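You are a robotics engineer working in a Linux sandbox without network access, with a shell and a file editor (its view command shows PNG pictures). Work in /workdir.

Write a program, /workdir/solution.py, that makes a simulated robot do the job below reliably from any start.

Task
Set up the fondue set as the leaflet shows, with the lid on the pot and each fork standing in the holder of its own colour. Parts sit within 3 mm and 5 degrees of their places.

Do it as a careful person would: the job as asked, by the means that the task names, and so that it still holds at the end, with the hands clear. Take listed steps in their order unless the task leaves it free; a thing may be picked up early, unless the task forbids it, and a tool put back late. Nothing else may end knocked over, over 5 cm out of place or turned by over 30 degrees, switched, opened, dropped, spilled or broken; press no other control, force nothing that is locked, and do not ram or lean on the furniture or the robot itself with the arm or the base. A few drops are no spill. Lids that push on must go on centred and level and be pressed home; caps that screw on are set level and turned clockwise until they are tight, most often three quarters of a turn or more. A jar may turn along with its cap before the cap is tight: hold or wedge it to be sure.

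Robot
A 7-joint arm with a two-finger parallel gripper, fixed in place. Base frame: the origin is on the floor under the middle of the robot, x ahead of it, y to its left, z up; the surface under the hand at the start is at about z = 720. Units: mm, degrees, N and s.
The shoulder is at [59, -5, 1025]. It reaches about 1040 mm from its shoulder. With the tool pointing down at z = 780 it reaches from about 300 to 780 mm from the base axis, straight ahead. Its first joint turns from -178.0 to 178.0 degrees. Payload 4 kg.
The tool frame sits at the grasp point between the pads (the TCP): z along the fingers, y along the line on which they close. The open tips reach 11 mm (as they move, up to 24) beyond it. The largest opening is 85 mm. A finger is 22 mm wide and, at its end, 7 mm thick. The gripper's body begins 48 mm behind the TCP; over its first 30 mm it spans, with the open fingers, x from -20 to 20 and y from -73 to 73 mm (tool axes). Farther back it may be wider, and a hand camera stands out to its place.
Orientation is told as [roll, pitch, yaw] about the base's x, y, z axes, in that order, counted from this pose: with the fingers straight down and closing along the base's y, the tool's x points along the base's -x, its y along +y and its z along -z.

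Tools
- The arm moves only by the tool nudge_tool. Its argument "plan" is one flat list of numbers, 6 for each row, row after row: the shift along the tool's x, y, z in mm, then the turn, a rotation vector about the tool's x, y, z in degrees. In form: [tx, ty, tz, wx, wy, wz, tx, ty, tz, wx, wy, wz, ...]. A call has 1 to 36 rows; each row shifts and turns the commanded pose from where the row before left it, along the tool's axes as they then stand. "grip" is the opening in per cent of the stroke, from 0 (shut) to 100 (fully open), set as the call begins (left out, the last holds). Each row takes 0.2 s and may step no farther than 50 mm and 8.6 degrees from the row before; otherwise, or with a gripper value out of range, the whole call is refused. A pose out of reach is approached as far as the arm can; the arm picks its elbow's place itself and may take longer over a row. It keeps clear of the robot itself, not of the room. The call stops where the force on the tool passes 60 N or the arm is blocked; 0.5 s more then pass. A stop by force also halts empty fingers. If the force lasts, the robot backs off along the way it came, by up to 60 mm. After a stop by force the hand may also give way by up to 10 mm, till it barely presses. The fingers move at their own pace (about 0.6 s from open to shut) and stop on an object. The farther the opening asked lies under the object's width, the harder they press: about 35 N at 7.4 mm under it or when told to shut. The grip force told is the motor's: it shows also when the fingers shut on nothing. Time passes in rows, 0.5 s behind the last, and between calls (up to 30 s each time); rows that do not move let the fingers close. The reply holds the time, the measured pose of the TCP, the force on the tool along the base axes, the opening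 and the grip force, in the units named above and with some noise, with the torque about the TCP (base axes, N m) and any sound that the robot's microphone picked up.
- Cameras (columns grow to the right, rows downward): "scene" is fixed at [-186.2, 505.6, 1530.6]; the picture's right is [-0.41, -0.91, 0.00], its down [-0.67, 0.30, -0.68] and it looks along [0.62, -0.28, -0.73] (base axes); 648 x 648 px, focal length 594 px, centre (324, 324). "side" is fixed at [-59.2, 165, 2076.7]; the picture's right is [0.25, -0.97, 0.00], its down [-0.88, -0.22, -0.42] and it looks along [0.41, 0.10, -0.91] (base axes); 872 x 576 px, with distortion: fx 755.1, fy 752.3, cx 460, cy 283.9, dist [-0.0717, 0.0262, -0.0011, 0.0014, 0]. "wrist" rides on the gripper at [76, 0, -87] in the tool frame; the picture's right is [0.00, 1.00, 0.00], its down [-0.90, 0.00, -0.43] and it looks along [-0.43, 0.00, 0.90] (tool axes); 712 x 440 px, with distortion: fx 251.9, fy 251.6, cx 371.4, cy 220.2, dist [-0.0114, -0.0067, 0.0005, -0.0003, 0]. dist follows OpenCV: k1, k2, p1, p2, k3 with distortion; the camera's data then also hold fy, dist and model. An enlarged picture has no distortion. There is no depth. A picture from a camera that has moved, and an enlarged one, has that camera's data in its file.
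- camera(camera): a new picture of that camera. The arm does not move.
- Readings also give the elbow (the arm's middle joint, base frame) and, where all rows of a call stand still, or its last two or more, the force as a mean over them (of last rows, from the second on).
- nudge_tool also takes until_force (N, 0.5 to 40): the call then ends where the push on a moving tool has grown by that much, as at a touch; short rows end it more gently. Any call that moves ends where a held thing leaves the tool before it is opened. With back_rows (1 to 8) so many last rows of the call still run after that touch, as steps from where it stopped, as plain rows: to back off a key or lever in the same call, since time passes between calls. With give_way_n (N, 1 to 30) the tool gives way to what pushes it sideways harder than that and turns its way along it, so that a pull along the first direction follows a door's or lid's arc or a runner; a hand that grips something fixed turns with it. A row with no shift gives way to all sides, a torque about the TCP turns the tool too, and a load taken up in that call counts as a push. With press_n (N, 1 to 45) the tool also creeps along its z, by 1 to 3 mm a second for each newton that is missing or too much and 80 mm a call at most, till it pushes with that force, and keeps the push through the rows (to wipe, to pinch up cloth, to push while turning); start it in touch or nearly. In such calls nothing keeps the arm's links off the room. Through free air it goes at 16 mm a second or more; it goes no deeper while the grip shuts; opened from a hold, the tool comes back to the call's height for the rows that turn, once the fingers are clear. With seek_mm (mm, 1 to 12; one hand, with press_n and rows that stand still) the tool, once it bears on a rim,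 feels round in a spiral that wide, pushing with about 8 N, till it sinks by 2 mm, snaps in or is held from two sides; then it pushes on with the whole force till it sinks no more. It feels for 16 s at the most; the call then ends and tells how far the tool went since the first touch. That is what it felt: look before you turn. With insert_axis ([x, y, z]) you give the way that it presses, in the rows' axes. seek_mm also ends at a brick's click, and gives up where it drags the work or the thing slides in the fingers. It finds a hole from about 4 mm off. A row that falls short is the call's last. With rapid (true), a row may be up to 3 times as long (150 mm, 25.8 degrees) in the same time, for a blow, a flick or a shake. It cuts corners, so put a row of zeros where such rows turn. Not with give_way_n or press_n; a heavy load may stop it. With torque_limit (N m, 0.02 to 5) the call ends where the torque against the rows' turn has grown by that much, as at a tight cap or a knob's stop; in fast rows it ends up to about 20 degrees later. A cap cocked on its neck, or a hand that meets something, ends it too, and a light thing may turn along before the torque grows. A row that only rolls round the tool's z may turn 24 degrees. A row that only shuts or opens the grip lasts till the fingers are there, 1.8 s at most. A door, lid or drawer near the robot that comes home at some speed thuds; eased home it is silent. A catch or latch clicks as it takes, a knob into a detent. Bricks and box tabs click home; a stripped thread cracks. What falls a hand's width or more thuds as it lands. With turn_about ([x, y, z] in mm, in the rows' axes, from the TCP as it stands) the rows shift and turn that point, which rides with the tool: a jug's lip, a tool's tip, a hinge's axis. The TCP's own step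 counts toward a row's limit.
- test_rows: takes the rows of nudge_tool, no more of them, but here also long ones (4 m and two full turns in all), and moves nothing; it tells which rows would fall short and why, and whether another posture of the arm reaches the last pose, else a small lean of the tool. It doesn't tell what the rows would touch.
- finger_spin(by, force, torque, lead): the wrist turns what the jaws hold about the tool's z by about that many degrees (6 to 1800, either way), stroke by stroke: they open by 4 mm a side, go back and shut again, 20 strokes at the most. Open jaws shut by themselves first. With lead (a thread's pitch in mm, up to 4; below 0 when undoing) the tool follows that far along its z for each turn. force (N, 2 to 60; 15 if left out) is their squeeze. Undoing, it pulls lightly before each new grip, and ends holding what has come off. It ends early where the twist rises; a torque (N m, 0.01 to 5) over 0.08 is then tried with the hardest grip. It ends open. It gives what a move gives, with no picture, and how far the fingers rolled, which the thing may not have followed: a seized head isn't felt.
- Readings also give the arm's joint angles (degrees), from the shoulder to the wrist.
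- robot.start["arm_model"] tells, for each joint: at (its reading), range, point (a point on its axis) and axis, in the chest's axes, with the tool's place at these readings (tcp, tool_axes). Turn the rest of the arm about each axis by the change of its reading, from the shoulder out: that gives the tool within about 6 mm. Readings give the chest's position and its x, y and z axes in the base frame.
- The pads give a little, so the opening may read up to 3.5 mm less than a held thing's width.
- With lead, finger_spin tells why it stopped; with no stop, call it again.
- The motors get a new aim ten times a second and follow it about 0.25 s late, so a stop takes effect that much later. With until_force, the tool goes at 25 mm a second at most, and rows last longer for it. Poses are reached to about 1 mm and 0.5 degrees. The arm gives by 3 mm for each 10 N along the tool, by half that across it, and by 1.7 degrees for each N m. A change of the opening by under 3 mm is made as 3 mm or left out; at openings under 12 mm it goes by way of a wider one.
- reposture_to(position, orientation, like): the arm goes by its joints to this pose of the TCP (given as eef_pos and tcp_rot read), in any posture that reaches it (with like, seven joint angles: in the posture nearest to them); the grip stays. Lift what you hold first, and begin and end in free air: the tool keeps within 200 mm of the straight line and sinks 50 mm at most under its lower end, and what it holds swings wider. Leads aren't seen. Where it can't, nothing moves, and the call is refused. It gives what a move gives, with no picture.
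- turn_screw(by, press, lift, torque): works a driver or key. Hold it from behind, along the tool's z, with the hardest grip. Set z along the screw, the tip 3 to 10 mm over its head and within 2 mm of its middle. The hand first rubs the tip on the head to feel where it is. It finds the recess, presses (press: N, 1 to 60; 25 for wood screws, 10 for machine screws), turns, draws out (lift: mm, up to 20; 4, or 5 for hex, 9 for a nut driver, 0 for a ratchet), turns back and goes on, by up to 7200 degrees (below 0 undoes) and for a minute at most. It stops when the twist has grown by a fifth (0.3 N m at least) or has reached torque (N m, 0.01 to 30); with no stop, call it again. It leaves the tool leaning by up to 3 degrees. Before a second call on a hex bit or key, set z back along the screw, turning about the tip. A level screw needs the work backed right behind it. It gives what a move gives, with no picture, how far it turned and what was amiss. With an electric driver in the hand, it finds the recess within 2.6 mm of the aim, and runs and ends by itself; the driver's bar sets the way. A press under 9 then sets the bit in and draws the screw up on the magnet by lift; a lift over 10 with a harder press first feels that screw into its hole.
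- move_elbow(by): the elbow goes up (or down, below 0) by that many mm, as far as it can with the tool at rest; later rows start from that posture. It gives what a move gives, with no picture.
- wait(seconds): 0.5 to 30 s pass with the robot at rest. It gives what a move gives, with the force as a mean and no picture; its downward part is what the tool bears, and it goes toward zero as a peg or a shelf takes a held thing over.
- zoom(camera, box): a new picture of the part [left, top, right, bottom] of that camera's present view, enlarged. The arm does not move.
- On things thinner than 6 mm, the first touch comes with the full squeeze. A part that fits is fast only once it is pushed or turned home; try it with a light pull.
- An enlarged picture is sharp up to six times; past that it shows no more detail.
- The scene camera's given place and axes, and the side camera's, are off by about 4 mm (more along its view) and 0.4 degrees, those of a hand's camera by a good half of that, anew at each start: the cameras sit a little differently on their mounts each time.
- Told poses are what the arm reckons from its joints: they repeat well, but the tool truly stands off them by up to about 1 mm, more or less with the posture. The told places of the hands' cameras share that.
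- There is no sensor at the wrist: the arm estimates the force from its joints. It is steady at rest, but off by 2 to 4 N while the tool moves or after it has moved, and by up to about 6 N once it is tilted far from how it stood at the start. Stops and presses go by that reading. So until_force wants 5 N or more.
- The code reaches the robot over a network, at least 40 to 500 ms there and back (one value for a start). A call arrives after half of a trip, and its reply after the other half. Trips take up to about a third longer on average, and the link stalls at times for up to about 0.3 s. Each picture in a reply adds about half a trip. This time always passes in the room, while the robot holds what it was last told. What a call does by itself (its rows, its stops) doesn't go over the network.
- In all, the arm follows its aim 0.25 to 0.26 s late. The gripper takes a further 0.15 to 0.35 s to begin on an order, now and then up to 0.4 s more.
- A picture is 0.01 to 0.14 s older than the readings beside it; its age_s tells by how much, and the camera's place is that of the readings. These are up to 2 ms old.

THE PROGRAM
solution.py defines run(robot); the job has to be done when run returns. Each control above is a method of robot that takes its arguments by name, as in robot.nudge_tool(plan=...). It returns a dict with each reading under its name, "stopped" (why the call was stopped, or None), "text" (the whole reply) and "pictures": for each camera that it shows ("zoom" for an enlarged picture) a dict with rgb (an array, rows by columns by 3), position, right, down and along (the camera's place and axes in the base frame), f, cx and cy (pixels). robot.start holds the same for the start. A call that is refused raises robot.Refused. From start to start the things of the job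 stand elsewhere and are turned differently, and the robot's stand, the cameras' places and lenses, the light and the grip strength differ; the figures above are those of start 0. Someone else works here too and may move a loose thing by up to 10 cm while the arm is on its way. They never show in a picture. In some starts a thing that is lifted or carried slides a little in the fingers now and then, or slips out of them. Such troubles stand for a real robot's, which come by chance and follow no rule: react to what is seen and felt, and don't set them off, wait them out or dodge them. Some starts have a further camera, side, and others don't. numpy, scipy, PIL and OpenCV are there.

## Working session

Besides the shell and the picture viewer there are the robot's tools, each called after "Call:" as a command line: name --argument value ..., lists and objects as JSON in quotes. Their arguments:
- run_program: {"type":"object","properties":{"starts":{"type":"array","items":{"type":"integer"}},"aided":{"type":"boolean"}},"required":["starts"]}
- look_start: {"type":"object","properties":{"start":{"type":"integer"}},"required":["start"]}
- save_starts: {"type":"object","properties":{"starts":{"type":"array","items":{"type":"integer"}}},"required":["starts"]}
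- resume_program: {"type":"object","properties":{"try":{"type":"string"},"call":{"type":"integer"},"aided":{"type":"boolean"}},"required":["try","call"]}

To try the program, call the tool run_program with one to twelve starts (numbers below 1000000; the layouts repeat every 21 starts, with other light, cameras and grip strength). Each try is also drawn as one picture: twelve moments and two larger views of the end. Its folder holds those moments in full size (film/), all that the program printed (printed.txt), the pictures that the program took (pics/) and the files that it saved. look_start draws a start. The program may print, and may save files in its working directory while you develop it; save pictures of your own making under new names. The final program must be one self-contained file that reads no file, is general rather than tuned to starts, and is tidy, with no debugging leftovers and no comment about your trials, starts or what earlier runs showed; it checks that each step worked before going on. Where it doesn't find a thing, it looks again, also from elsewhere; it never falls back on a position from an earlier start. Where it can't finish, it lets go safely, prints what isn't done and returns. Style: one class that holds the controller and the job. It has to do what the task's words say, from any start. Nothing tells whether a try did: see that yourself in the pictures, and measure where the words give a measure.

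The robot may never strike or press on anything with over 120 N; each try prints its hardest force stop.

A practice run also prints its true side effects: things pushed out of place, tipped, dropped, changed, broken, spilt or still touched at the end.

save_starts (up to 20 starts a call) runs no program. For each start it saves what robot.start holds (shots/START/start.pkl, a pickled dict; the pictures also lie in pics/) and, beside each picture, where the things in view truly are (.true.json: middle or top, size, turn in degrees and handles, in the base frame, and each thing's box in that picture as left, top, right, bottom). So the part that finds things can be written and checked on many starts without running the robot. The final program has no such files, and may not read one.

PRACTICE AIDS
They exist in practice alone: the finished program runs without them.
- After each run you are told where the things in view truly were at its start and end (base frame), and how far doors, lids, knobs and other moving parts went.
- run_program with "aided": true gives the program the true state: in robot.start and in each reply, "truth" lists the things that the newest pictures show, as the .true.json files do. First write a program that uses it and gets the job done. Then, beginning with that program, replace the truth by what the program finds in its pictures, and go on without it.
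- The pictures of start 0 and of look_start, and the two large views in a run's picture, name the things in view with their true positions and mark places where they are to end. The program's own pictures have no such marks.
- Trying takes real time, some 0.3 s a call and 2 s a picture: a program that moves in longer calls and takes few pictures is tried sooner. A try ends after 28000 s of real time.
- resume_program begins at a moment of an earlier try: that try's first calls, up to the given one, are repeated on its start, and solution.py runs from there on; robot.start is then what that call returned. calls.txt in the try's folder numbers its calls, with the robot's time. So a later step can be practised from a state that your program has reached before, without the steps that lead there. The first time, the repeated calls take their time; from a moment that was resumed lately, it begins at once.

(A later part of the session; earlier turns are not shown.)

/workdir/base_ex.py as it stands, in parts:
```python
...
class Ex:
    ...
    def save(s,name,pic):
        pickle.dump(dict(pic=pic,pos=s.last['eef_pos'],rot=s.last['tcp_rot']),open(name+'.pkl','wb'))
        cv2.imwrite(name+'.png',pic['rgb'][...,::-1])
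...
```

```bash
cd /workdir && sed -n 1120,1672p solution.py
```

```text
                found += search("base", shift(z=TABLE), TABLE + PLATE_TOP, 0, [balance(view, table_colour(view))],
                                (300, 0), 640, 4.0)[:2]
        for _, pose in sorted(found, key=lambda pair: -pair[0]):
            if 300 < distance_out(pose[:3, 3]) < 750:
                yield pose[:3, 3]
        for angle in (0, 40, -40, 80, -80):
            self.travel(in_reach(hand_pose(polar(angle, 430, TABLE + 400), angle - 180, 15)))
            yield search("base", shift(z=TABLE), TABLE + PLATE_TOP, 0, [self.look()],
                         polar(angle, 530, 0), 380, 4.0)[0][1][:3, 3]

    def find_base(self):
        """Finds the base and the colours of its holders, and measures on it how the camera sits on the hand."""
        self.grip(FULL_OPENING)
        for count, place in enumerate(self.base_guesses()):
            if count == 0:
                self.unfold(azimuth(place))
            self.face(place, height=CRUISE + 60)
            self.table_colour = None
            self.look()
            view = self.look(apply(shift(*place), thing_cloud("base") * 1.2))
            guess = search("base", shift(z=TABLE), TABLE + HOLDER_TOP, 360, [view], place, 170, 1.5)[0][1]
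            pose, support = fit("base", guess, [view], [4, 4, 2, 0.4, 0.4, 3], reach=9)
            if support > SURE:
                break
        else:
            raise RuntimeError("the base is not to be found")
        self.poses["base"] = pose
        views, sightings = [view], [(view.camera, pose)]
        for twist, aside, rise in ((135, 100, 50), (45, 80, -15), (-45, -100, 50), (-135, -80, -15)):
            self.face(pose[:3, 3], (0, aside), twist, CRUISE + rise)
            views.append(self.look_at("base"))
            seen, support = fit("base", pose, views[-1:], [4, 4, 2, 0.4, 0.4, 2], reach=12)
            if support > SURE:
                sightings.append((views[-1].camera, seen))
        correction, self.poses["base"] = calibrate("base", sightings)
        self.mount = self.mount @ correction
        for view in views:
            view.camera = view.tool @ self.mount
        walls = [apply(self.poses["base"] @ at, tube(8.8, 8.9, 20, HOLDER_TOP).skin) for at in HOLDERS]
        for at, tint in zip(HOLDERS, self.tints_of(walls, views, self.others())):
            self.seats[tint + " fork"] = "base", at @ shift(z=PLATE_TOP)

    def tints_of(self, surfaces, views, things):
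        """Shares the six tints out among six surfaces."""
        colours = [colours_at(points, views, things) for points in surfaces]
        shares = np.array([[has_tint(seen, tint).sum() / (len(seen) + 1) for tint in FORK_TINTS] for seen in colours])
        chosen = linear_sum_assignment(-shares)
        return [FORK_TINTS[k] for k in chosen[1]]

    def survey(self, stations=((-36, 5), (-20, 25), (0, 5), (20, 25), (36, 5))):
        """Wide pictures of the table round the base, each at an angle from it and with a lean of the hand."""
        base, views = self.poses["base"][:3, 3], []
        for offset, lean in stations:
            angle = azimuth(base) + offset
            self.travel(in_reach(hand_pose(polar(angle, distance_out(base) - 100, TABLE + 400), angle - 180, lean)))
            views.append(self.look())
        return views

    def overlaps(self, name, pose):
        centre = middle_of(name, pose)[:2]
        return any(norm(apply(other, thing_cloud(thing))[:, :2] - centre, axis=1).min() < 15
                   or norm(other[:2, 3] - centre) < 60 and thing == "ring"
                   for thing, other in self.poses.items() if kind_of(thing) not in (name, STOCK.get(name)))

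    def spot(self, name, views, centre, reach):
        """How well the views bear out the likeliest pose of a thing that stands on the table, and that pose."""
        (face, period), table, options = FACES[name], self.poses["base"][2, 3], [(0.0, None)]
        for score, guess in search(name, shift(z=table), table + face, period, views, centre, reach + 40):
            if norm(guess[:2, 3] - centre[:2]) < reach and not self.overlaps(name, guess) and len(options) < 4:
                pose, support = fit(name, guess, views, [2, 2, 0.05, 0.03, 0.03, 3], self.others(name))
                options.append((np.sqrt(max(score, 0) * support), pose))
        return max(options, key=lambda option: option[0])

    def find_things(self):
        views, base = self.survey(), self.poses["base"][:3, 3]
        for name in ("pot", "lid", "ring", "block", "rack", "tin", "collar", "cup"):
            score, pose = self.spot(name, views, base, 420)
            if score < LIKELY and pose is not None:
                score, pose = self.spot(name, self.novel(name, self.views_round(pose[:3, 3])), pose[:3, 3], 130)
            if score < FAINT:
                wider = self.survey(((-60, 15), (-30, -15), (-10, 35), (10, -15), (30, 35), (60, 15)))
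                score, pose = self.spot(name, self.novel(name, wider), base, 560)
            if score < FAINT / 2:
                raise RuntimeError(f"the {name} is not to be found")
            self.poses[name] = pose
        self.poses["leaflet"] = search("leaflet", shift(z=TABLE), TABLE + 1, 360, views, base, 560, 4.0)[0][1]
        self.find_legs()
        self.find_forks()
        self.homes = {**self.poses, **self.homes}

    def find_legs(self):
        rack = self.poses["rack"]
        self.poses.update({name: rack @ pocket for name, pocket in zip(LEGS, POCKETS)})
        views = self.views_of(["rack", *LEGS])
        rack = fit("rack", rack, views, [3, 3, 0.1, 0.05, 0.05, 2])[0]
        ways = [[fit("leg", way @ pocket @ turn("y", 4), views, [1, 0.7, 0.3, 1.5, 3, 1.5], [(SOLIDS["rack"], rack)])
                 for pocket in POCKETS] for way in (rack, rack @ turn("z", 180))]
        legs = max(ways, key=lambda way: sum(support for _, support in way))
        self.poses.update({name: pose for name, (pose, _) in zip(LEGS, legs)}, rack=rack)

    def find_forks(self):
        block, upright = self.poses["block"], [hole @ shift(z=-40) for hole in BLOCK_HOLES]
        self.poses.update({name: block @ place for name, place in zip(FORKS, upright)})
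        views = self.views_of(["block", *FORKS], ((0, -110), (0, 0), (0, 110)))
        block = fit("block", block, views, [3, 3, 0.1, 0.05, 0.05, 2])[0]
        forks = [fit("fork", block @ place, views, [0.7, 0.7, 0.3, 3.5, 3.5, 0.01], [(SOLIDS["block"], block)],
                     block @ place @ shift(z=20), 16) for place in upright]
        things = [(SOLIDS["fork"], pose) for pose, _ in forks]
        tints = self.tints_of([apply(pose, SOLIDS["fork"][0].skin) for pose, _ in forks], views, things)
        self.poses.update({tint + " fork": pose for tint, (pose, _) in zip(tints, forks)}, block=block)
        self.homes.update({tint + " fork": block @ place for tint, place in zip(tints, upright)})

    # ------------------------------------------------------------ finding things again

    def shift_with_load(self, name, pose):
        """Takes a thing to stand at a new pose, along with what it carries."""
        change, carried = pose @ inv(self.poses[name]), STOCK.get(name)
        for other in self.poses:
            at_home = other in self.homes and norm((self.poses[other] - self.homes[other])[:3, 3]) < 10
            if other in self.done if name == "base" else kind_of(other) == carried and at_home:
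                self.poses[other] = change @ self.poses[other]
        for other in self.homes:
            if kind_of(other) == carried:
                self.homes[other] = change @ self.homes[other]
        self.poses[name] = pose

    def views_round(self, place):
        """Pictures of the table round a place."""
        views, square = [], place + 190 * np.array([[-1, -1, 0], [1, -1, 0], [1, 1, 0], [-1, 1, 0], [0, 0, 0]])
        for offset in ((50, -130), (-90, 0), (50, 130)):
            self.face(place, offset, height=CRUISE + 70)
            views.append(self.look(square))
        return views

    def review(self, views):
        """Follows up the things on the table that are in view, but no longer stand where they did."""
        for name, pose in list(self.poses.items()):
            if name in FACES and name not in ("base", "leaflet", *self.done) and tilt_of(pose) < 5:
                shown = [view for view in views if project(view, apply(pose, thing_cloud(name)))[1].all()]
                if len(shown) > 1 and fit(name, pose, shown, [2, 2, 0.05, 0.03, 0.03, 3], self.others(name))[1] < SURE:
                    score, found = self.spot(name, self.novel(name, views), pose[:3, 3], 130)
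                    if score > LIKELY:
                        turned = wrap(yaw_of(found) - yaw_of(pose), FACES[name][1] or 360)
                        self.shift_with_load(name, level(found[:3, 3], yaw_of(pose) + turned))

    def novel(self, name, views):
        return [apart_from(view, self.others(name)) for view in views]

    def resting_places(self, name, views, centre, reach):
        """Poses in which a part may have come to rest round the centre: on the table or on other things."""
        kind, table = kind_of(name), self.poses["base"][2, 3]

        def likeliest(rests, count):
            found = [option for rest, face, period in rests for height in table + np.array([0, 10, 28, 46])
                     for option in search(name, raised(rest, height), height + face, period, views, centre, reach)[:3]]
            return [pose for _, pose in sorted(found, key=lambda option: -option[0])[:count]]

        poses = likeliest([(rest, face, 360) for rest, face in FALLEN.get(kind, [])], 4 if kind == "fork" else 12)
        if kind in FACES:
            poses += likeliest([(np.eye(4), *FACES[kind])], 12)
        if kind == "fork":
            handles = rods(name.split()[0], views, self.others(name), np.r_[centre[:2], table], reach)
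            poses += [handle @ shift(z=-130) for handle in handles]
        return poses

    def fit_freely(self, name, guess, views, reach):
        """Fits a part that may lie in any way. Returns how well the views bear it out, and its pose."""
        frame = guess @ shift(*middle_of(name, np.eye(4)))
        spin = 8 if HANDLING[kind_of(name)].spin > 15 else 0.01
        pose, support = fit(name, guess, views, [5, 5, 5, 8, 8, spin], self.others(name), frame, reach)
        if spin < 1 and tilt_of(pose) > ASLANT:
            pose = pose @ turn("z", bearing(pose[2]))
        pose = raised(pose, max(self.poses["base"][2, 3] - lowest(name, pose), 0))
        return support * min(0.2 + 1.5 * tint_share(name, pose, views, self.others(name)), 1), pose

    def look_closely(self, name, guess):
        """Fits a part near the guess, either way round or resting otherwise, to close views from three sides."""
        self.poses[name] = guess
        views = self.novel(name, self.views_of([name], ((20, -80), (-60, 0), (20, 80))))
        pivot = {"leg": shift(10, 0, 49) @ turn("y", 8), "fork": shift(z=130)}.get(kind_of(name))
        flips = [(0, 0)] if pivot is None else [(0, 0), (180, 0)]
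        flips += [(0, 180), (180, 180)] if kind_of(name) == "leg" else []
        starts = [guess @ pivot @ turn("xz", flip) @ inv(pivot) if any(flip) else guess for flip in flips]
        starts = [raised(start, rise) for start in starts for rise in (0, -10, 10)]
        starts += self.resting_places(name, views, middle_of(name, guess), 70)
        options = [self.fit_freely(name, start, views, 14) for start in starts]
        merit, self.poses[name] = self.fit_freely(name, max(options, key=lambda option: option[0])[1], views, 4)
        return merit, self.poses.pop(name)

    def found_on_stack(self, name, views):
        """Whether a part that goes on top of another is seen there, where the edges of both run together."""
        merit, pose = self.fit_freely(name, self.seat_of(name), views, 12)
        if self.seats[name][0] != "base" and merit > SURE:
            self.poses[name] = pose
        return name in self.poses

    def in_work_area(self, place):
        """Whether a place is clear of the robot and belongs to this set rather than to the others on the table."""
        return distance_out(place) > 180 and norm(place[:2] - self.poses["base"][:2, 3]) < 470

    def find_again(self, name):
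        """Looks for a part that is not where it should be: round where it last was, then all over the table."""
        last = self.poses.pop(name)
        place = np.r_[middle_of(name, last)[:2], TABLE]
        self.grip(FULL_OPENING)
        seen, tried, best = self.views_round(place), [], (0.0, None)
        for centre, reach, tries, least in ((place, 210, 4, LIKELY), (self.poses["base"][:3, 3], 440, 10, FAINT)):
            least = SURE if name in FORKS else least
            seen += self.survey() if reach > 210 else []
            self.review(seen)
            if self.found_on_stack(name, seen):
                return
            views = self.novel(name, seen)
            guesses = [last, self.homes[name], self.seat_of(name), *self.resting_places(name, views, centre, reach)]
            options = sorted((self.fit_freely(name, guess, views, 12) for guess in guesses), key=lambda pair: -pair[0])
            for merit, pose in options:
                middle = middle_of(name, pose)
                untried = all(norm(middle - other) > 20 for other in tried)
                if len(tried) < tries and merit > 0.12 and untried and self.in_work_area(middle):
                    tried.append(middle)
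                    found = self.look_closely(name, pose)
                    best = found if found[0] > best[0] and self.in_work_area(middle_of(name, found[1])) else best
                if best[0] > SURE + 0.05:
                    break
            if best[0] > least:
                self.poses[name] = best[1]
                return
        raise RuntimeError(f"the {name} is not to be found")

    # ------------------------------------------------------------ choosing grasps

    def seat_of(self, name):
        """A part's place on its carrier, drawn toward the middle of the base so that offsets do not add up."""
        (carrier, place), base = self.seats[name], self.poses["base"]
        return level([*(self.poses[carrier] + base)[:2, 3] / 2, base[2, 3]], yaw_of(base)) @ place

    def seats_for(self, name):
        """The poses in which a part fits the set, each after what it costs; a leg fits any free socket."""
        if name not in LEGS:
            return [(0, pose) for pose in spins(name, self.seat_of(name))]
        taken = [self.poses[other] for other in self.done if other in LEGS]
        free = [seat for seat in map(self.seat_of, LEGS) if not any(close_to(seat, pose, 20, 20) for pose in taken)]
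        return [(15 * k, seat) for k, seat in enumerate(free)]

    def homes_for(self, name):
        """The poses in which a part can stand where it stood at first, or where one of its kind has left room."""
        homes = [self.homes[other] for other in (name, *self.done) if kind_of(other) == kind_of(name)]
< truncated lines 248-268 >
...in self.unreached)
                best = max(best, (room - 4 * max(8 - room, 0) - cost, k)) if room > 1.5 else best
        return best

    def best_place(self, name, places, hold, width):
        """The handiest of the places for a part that is held so, after its rating."""
        rating, k = self.handiest(name, [(cost, pose, pose @ inv(hold), width + 12) for cost, pose in places])
        return rating, places[k][1]

    def prospects(self, name):
        """For each grasp of a part, how well the hand can bring it into its seat: at once, by standing it in its
        rack or block on the way, or at worst by a longer detour.
        """
        seats, homes, ratings = self.seats_for(name), self.homes_for(name), []
        for grasp in HANDLING[kind_of(name)].grasps:
            rating = self.best_place(name, seats, inv(grasp.pose), grasp.width)[0]
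            if rating <= DETOUR and kind_of(name) in STOCK.values():
                rating = DETOUR / 2 + self.best_place(name, homes, inv(grasp.pose), grasp.width)[0] / 4
            ratings.append(max(rating, DETOUR))
        return ratings

    def best_grasp(self, name, pose, prospects):
        """The handiest grasp, after its rating, and the opening for it."""
        part = HANDLING[kind_of(name)]
        choices = [(grasp, prospect, grasp.width + margin) for grasp, prospect in zip(part.grasps, prospects)
                   for margin in (part.margin, 9)]
        rating, k = self.handiest(name, [(grasp.cost - prospect + part.margin + grasp.width - opening, pose,
                                          pose @ grasp.pose, opening) for grasp, prospect, opening in choices])
        return rating, choices[k][0], choices[k][2]

    def inset(self, points):
        """How far each point is inside the stretch of table on which the things were laid out."""
        laid = np.vstack([apply(home, thing_cloud(thing))[::7] for thing, home in self.homes.items()])
        sides = ConvexHull(laid[:, :2]).equations
        return -(points[:, :2] @ sides[:, :2].T + sides[:, 2]).max(1)

    def clearings(self, name):
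        """The places on the table, within easy reach, that leave the most room for a part."""
        grid = self.poses["base"][:3, 3] + np.mgrid[-360:361:15, -360:361:15, 0:1].reshape(3, -1).T
        grid = grid[[280 < distance_out(place) < 680 for place in grid]]
        rooms = np.minimum(cKDTree(self.obstacles(name).data[:, :2]).query(grid[:, :2])[0], self.inset(grid))
        for _ in range(6):
            place = grid[rooms.argmax()]
            rooms[norm(grid - place, axis=1) < 75] = 0
            yield place

    def spare_pose(self, name):
        """A free pose in which to put the held part down, so as to take it up in a better way."""
        kind, prospects = kind_of(name), self.prospects(name)
        poses = [self.best_place(name, self.homes_for(name), self.hold, self.grasp.width)[1]]
        poses += [level(place, azimuth(place) + side) @ rest for place in self.clearings(name)
                  for side in (-120, -80, -40, 40, 80, 120) for rest, _ in FALLEN.get(kind, [])]
        options, obstacles = [(HOPELESS, None)], self.obstacles(name)
        for pose in poses:
            rating = self.best_place(name, [(0, pose)], self.hold, self.grasp.width)[0]
            if tilt_of(pose) > ASLANT:
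                rating -= 4 * (ROOMY - gap(obstacles, thing_cloud(name), [pose])[0])
                margin = self.inset(apply(pose, thing_cloud(name))).min()
                rating -= max((0 if kind == "leg" else ROLLING) - margin, 0)
            if rating > DETOUR:
                options.append((rating / 2 + self.best_grasp(name, pose, prospects)[0], pose))
        return max(options, key=lambda option: option[0])[1]

    # ------------------------------------------------------------ handling the parts

    def holding(self):
        """Whether the fingers still hold the part; if so, or if it has just left them, it is noted where."""
        if self.held:
            self.poses[self.held] = self.tool() @ self.hold
            if self.width() < max(self.grasp.width - 6, 2):
                self.held = None
        return self.held is not None

    def pick(self, name, grasp, opening):
        """Grasps a part and lifts it. Returns whether it is in the hand."""
        kind, part, standing = kind_of(name), HANDLING[kind_of(name)], tilt_of(self.poses[name]) < ASLANT
        back = shift(z=-part.standoff)
        self.grip(opening)
        if not self.travel(self.poses[name] @ grasp.pose @ back):
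            return False
        slack, frame = [3, 3, 0.1, 0.1, 0.1, 3], shift(*middle_of(name, self.poses[name]))
        if standing and kind in ("leg", "fork"):
            slack, frame = [1, 1, 0.3, 2, 2, 1.5 if kind == "leg" else 0.01], None
        if not self.refit(name, [self.look_at(name)], slack, 9, frame) and standing:
            return False
        goal = self.poses[name] @ grasp.pose
        self.settle(goal @ back)
        if self.move([goal], 5, until_force=10):
            self.settle(goal)
        elif norm((self.tool() - goal)[:3, 3]) < 4:
            self.move([raised(self.tool(), 1.5)])
        else:
            self.move([self.tool() @ back], 15)
            return False
        self.grip(0)
        if abs(self.width() - grasp.width) > 4:
            self.grip(opening)
            self.move([self.tool() @ back], 15)
            return False
        self.held, self.grasp = name, grasp
        miss = step_of(inv(self.tool()) @ goal) * [1, 0, 1, 0, 1, 0]
        self.first_hold = self.hold = motion(miss) @ inv(grasp.pose)
        way = [shift(*self.poses[name][:3, 2] * max(part.depth + 4, 20)) @ self.tool()] if standing else self.way_out()
        return self.move([in_reach(tool) for tool in way], 8) and self.measure_hold([self.look_at_held()])

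    def way_out(self):
        """The way that lifts a lying part, and draws it out from under anything that hangs over it."""
        cloud, obstacles, lifted = self.load(), self.obstacles(self.held), raised(self.tool(), 20)
        outward = unit((middle_of(self.held, self.poses[self.held]) - self.poses["base"][:3, 3]) * [1, 1, 0])
        lengthwise = self.poses[self.held][:3, 2] * [1, 1, 0]
        outs = [in_reach(shift(*distance * direction) @ lifted)
                for distance in (0, 40, 80, 120) for direction in (outward, lengthwise, -lengthwise)]
        rooms = [gap(obstacles, cloud, densely([lifted, out, raised(out, 170)])).min() for out in outs]
        return [lifted, outs[np.round(np.minimum(rooms, 12)).argmax()]]

    def look_at_held(self):
        points = apply(self.tool() @ self.first_hold, thing_cloud(self.held))
        return self.look(np.vstack([points, points - 25 * UP]))

    def measure_hold(self, views):
        """Measures how the part sits between the fingers. Returns whether they still hold it."""
        for view in views:
            view.camera, view.hand, view.tool = views[-1].camera, views[-1].hand, views[-1].tool
        tool = views[-1].tool
        pose, support = fit_held(self.held, tool @ self.first_hold, views)
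        if support > SURE:
            self.hold = inv(tool) @ pose
        return self.holding()

    def check_base(self):
        """Measures the base anew from where the hand is, and looks round for it if it is not there."""
        guess, view = self.poses["base"], self.look_at("base")
        pose, support = fit("base", guess, [view], [1, 1, 0.3, 0.05, 0.05, 0.5], self.others("base"), reach=4)
        if support > SURE:
            return self.shift_with_load("base", pose)
        views, table = self.views_round(guess[:3, 3]), guess[2, 3]
        for _, guess in search("base", shift(z=table), table + HOLDER_TOP, 360, views, guess[:3, 3], 240, 1.5):
            self.shift_with_load("base", guess)
            pose, support = fit("base", guess, views, [4, 4, 0.3, 0.05, 0.05, 3], self.others("base"), reach=9)
            if support > SURE:
                return self.shift_with_load("base", pose)
        raise RuntimeError("the base is not to be found")

    def lower(self, goal):
        """Carries the held part to the goal and lowers it in. Returns whether it went home.

        A part that has slid in the fingers touches the bottom of a deep seat a little early.
        """
        kind, base = kind_of(self.held), self.poses["base"][:3, 3]
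        depth = HANDLING[kind].depth if tilt_of(goal) < ASLANT else 5
        short = np.clip(depth / 2 - 3.5, 2.5, 6) if tilt_of(goal) < ASLANT else 6
        outward = (goal[:3, 3] - base) * [1, 1, 0]
        over_base = norm(outward) < PLATE_RADIUS
        aside = shift(*unit(outward) * 60 + 30 * UP) if kind == "leg" and over_base else shift(z=12)

        def tool_at(height):
            return raised(goal @ inv(self.hold), height)

        for attempt in range(3):
            if not self.travel(in_reach(aside @ tool_at(depth + 22))):
                return False
            views = [self.look_at_held()]
            if not (self.move([tool_at(depth + 22)], 20) and self.measure_hold(views + [self.look_at_held()])):
                return False
            if over_base:
                on_base = inv(self.poses["base"]) @ goal
                self.check_base()
                goal = self.poses["base"] @ on_base
                if not close_to(self.tool(), tool_at(depth + 22), 15, 10):
                    continue
            if self.move([tool_at(depth + 6)], 8):
                self.settle(tool_at(depth + 6))
            if not self.holding():
                return False
            self.move([tool_at(-3)], 3, until_force=15 if kind in ("ring", "pot") else 10)
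            felt = attempt == 2 and self.holding() and (self.tool() - tool_at(0))[2, 3] > short
            if felt:
                self.feel_for_seat(tool_at(-3))
            if not self.holding():
                return False
            miss = (self.tool() - tool_at(0))[:3, 3]
            if miss[2] < max(short, felt * depth / 3) and norm(miss[:2]) < (10 if felt else 5.5):
                error = miss if felt else max(miss[2], 0) * UP
                self.hold = inv(self.tool()) @ shift(*-error) @ self.tool() @ self.hold
                return True
            self.move([raised(self.tool(), depth + 22 - miss[2])], 8)
        return False

    def feel_for_seat(self, goal):
        """Lets a part that bears on a rim feel round for its seat, and pushes it on toward the goal's height."""
        down = -self.tool()[2, :3]
        self.reading = self.robot.nudge_tool(plan=[0.0] * 12, press_n=10, seek_mm=5, insert_axis=down.tolist())
        self.move([raised(self.tool(), min((goal - self.tool())[2, 3], 0))], 3, until_force=8)

    def let_go(self):
        """Lets the part go and draws back. Returns whether it is seen to have stayed there."""
        name, self.held = self.held, None
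        self.poses[name] = self.tool() @ self.hold
        self.grip(self.grasp.width + 12)
        self.move([self.tool() @ shift(z=-HANDLING[kind_of(name)].standoff)], 12)
        if tilt_of(self.poses[name]) > ASLANT:
            merit, self.poses[name] = self.look_closely(name, self.poses[name])
            return merit > FAINT
        return self.check_placed(name, [self.look_at(name)])

    def check_placed(self, name, views):
        lean, spin = {"fork": 3, "leg": 1.5}.get(kind_of(name), 0.7), 8 if name in ("collar", "pot") else 1.5
        return self.refit(name, views, [0.6, 0.6, 0.3, lean, lean, spin], 12)

    def put_aside(self):
        """Puts the held part down where it is safe, if the fingers still hold it."""
        for _ in range(2):
            pose = self.spare_pose(self.held) if self.holding() else None
            if pose is not None and self.lower(pose):
                return
            self.unreached += [self.tool()] if self.holding() else []
        if self.holding():
            self.move([raised(self.tool(), TABLE - lowest(self.held, self.poses[self.held]))], 4, until_force=8)

    def install(self, name):
        """Brings a part into its seat, from wherever it is or comes to be."""
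        self.unreached = []
        for _ in range(7):
            if self.seated(name):
                break
            part, upright = HANDLING[kind_of(name)], tilt_of(self.poses[name]) < ASLANT
            prospects = [0] * len(part.grasps) if upright and part.spin <= 30 else self.prospects(name)
            rating, grasp, opening = self.best_grasp(name, self.poses[name], prospects)
            if rating == HOPELESS:
                raise RuntimeError(f"the {name} lies where the fingers cannot get at it")
            if self.pick(name, grasp, opening):
                rating, goal = self.best_place(name, self.seats_for(name), self.hold, grasp.width)
                if not (rating > DETOUR and self.lower(goal)):
                    self.put_aside()
            if not (self.holding() and self.let_go()):
                self.find_again(name)
        if not self.seated(name):
            raise RuntimeError(f"the {name} could not be put in its place")
        self.done.append(name)

    # ------------------------------------------------------------ the whole job

    def look_over(self):
        """Looks at the finished set, and puts back the lid or any fork that has left its place."""
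        names = self.done[self.done.index("lid"):]
        views = self.views_of(names, ((0, -110), (0, 110)))
        astray = [name for name in names if not (self.check_placed(name, views) and self.seated(name))]
        self.done = [name for name in self.done if name not in astray]
        for name in astray:
            self.find_again(name)
            self.install(name)

    def withdraw(self):
        """Puts down what the fingers may still hold, and takes the hand clear."""
        with suppress(RuntimeError):
            self.put_aside()
        if self.holding():
            self.let_go()
        self.move([in_reach(raised(self.tool(), max(CRUISE + 100 - self.tool()[2, 3], 0)))])

    def place_forks(self):
        """Takes the forks nearest to the base first, which frees the way of the others."""
        for name in sorted(FORKS, key=lambda fork: norm((self.poses[fork] - self.poses["base"])[:3, 3])):
            try:
                self.install(name)
            except RuntimeError as trouble:
                print(f"Going on, though {trouble}.")
                self.withdraw()

    def run(self):
        try:
            self.find_base()
            self.find_things()
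            for name in SEATS:
                self.install(name)
            self.place_forks()
            self.look_over()
        except (RuntimeError, self.robot.Refused) as trouble:
            print(f"Stopped: {trouble}.")
        self.withdraw()
        undone = [name for name in (*SEATS, *FORKS) if name not in self.done]
        print("Not in place: " + ", ".join(undone) + "." if undone else "The fondue set is set up.")


def run(robot):
    FondueSetter(robot).run()
```

```bash
cd /workdir && for s in $(seq 185 196); do d=runs/057_start$s; echo "$s pics $(ls $d/pics/*.png | wc -l) $(awk '{print $4}' $d/calls.txt | sort | uniq -c | tr '\n' ' ' | tr -s ' ')"; done; ls runs/057_start185/pics | grep png | tail -50 | tr '\n' ' '
cat > /tmp/ends.py <<'E'
import glob, sys
from PIL import Image, ImageDraw
tiles=[]
for s in range(185,197):
    fs=sorted(glob.glob(f'/workdir/runs/057_start{s}/pics/*.png'))
    im=Image.open(fs[-1]).convert('RGB').resize((534,330)); ImageDraw.Draw(im).text((5,5),str(s),fill=(255,255,0)); tiles.append(im)
M=Image.new('RGB',(534*3,330*4))
for k,t in enumerate(tiles): M.paste(t,((k%3)*534,(k//3)*330))
M.save('/workdir/v/ends57.png')
E
python3 /tmp/ends.py
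```

```text
185 pics 137  6 camera 247 nudge_tool 1 reposture_to 128 zoom 
186 pics 119  6 camera 209 nudge_tool 1 reposture_to 110 zoom 
187 pics 111  6 camera 204 nudge_tool 1 reposture_to 102 zoom 
188 pics 120  6 camera 214 nudge_tool 1 reposture_to 111 zoom 
189 pics 119  6 camera 212 nudge_tool 1 reposture_to 110 zoom 
190 pics 114  6 camera 202 nudge_tool 1 reposture_to 105 zoom 
191 pics 118  6 camera 207 nudge_tool 1 reposture_to 109 zoom 
192 pics 111  6 camera 198 nudge_tool 1 reposture_to 102 zoom 
193 pics 114  6 camera 1 move_elbow 203 nudge_tool 1 reposture_to 105 zoom 
194 pics 111  6 camera 204 nudge_tool 1 reposture_to 102 zoom 
195 pics 118  6 camera 213 nudge_tool 1 reposture_to 109 zoom 
196 pics 126  6 camera 226 nudge_tool 1 reposture_to 117 zoom 
267_zoom.png 274_zoom.png 277_zoom.png 283_zoom.png 285_zoom.png 288_zoom.png 289_zoom.png 294_zoom.png 297_zoom.png 304_zoom.png 306_zoom.png 308_zoom.png 309_zoom.png 316_zoom.png 319_zoom.png 325_zoom.png 327_zoom.png 329_zoom.png 330_zoom.png 336_zoom.png 339_zoom.png 344_zoom.png 347_zoom.png 349_zoom.png 350_zoom.png 355_zoom.png 358_zoom.png 366_zoom.png 368_zoom.png 370_zoom.png 372_zoom.png 374_zoom.png 376_zoom.png 378_zoom.png 380_zoom.png 382_zoom.png 386_zoom.png 391_zoom.png 394_zoom.png 396_zoom.png 397_zoom.png 402_zoom.png 405_zoom.png 411_zoom.png 413_zoom.png 415_zoom.png 416_zoom.png 422_zoom.png 424_zoom.png 426_zoom.png 
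```

View /workdir/v/ends57.png

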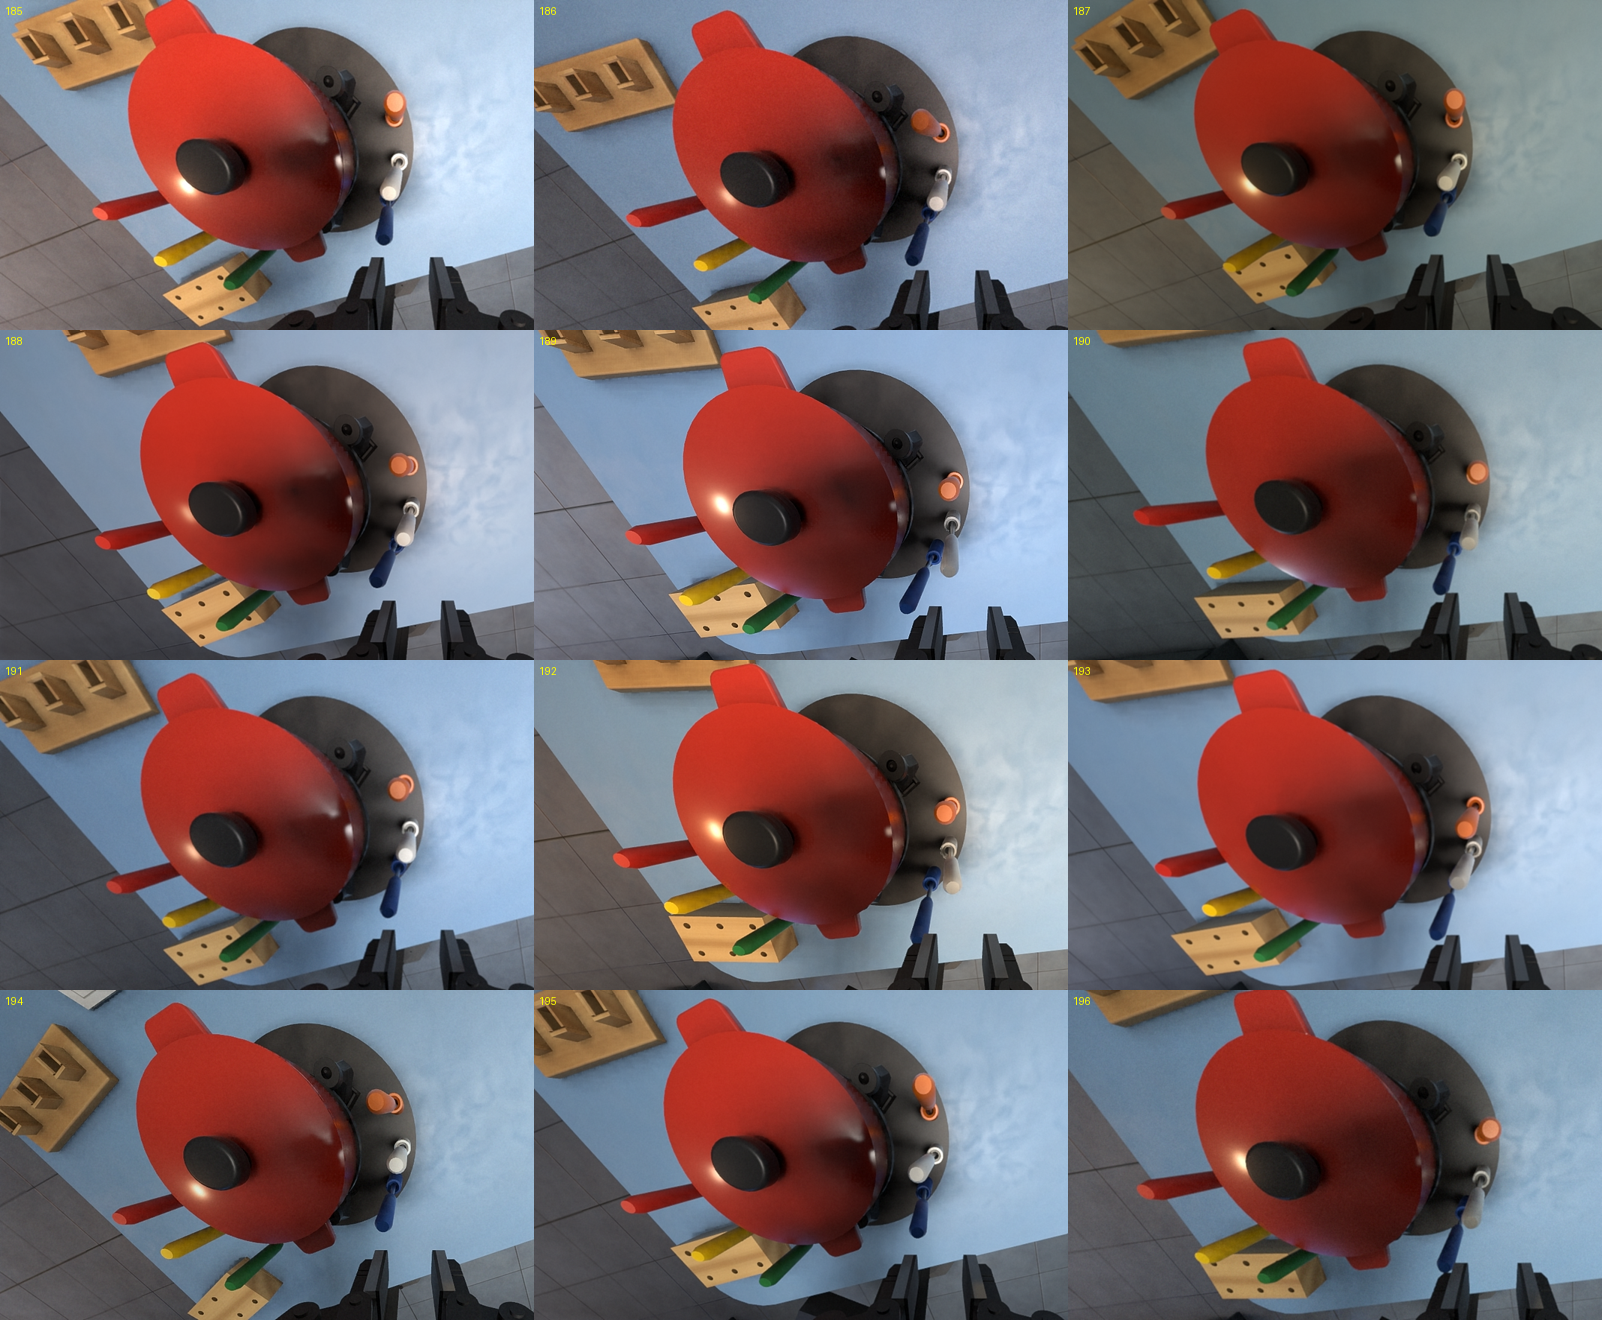

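```bash
cd /workdir && sed -i 's/fs\[-1\]/fs[-2]/; s/ends57/ends57b/' /tmp/ends.py && python3 /tmp/ends.py
cat > /tmp/all.py <<'E'
import glob, sys, os
from PIL import Image, ImageDraw
s=sys.argv[1]; a=int(sys.argv[2])
fs=sorted(glob.glob(f'/workdir/runs/057_start{s}/pics/*.png'))[a:]
W,H,C=178,110,11
M=Image.new('RGB',(W*C,H*((len(fs)+C-1)//C)))
for k,f in enumerate(fs):
    im=Image.open(f).convert('RGB').resize((W,H)); ImageDraw.Draw(im).text((2,2),os.path.basename(f)[:3],fill=(255,255,0)); M.paste(im,((k%C)*W,(k//C)*H))
M.save(f'/workdir/v/all{s}.png')
E
python3 /tmp/all.py 185 16; python3 /tmp/all.py 196 16
```

```text
(no output)
```

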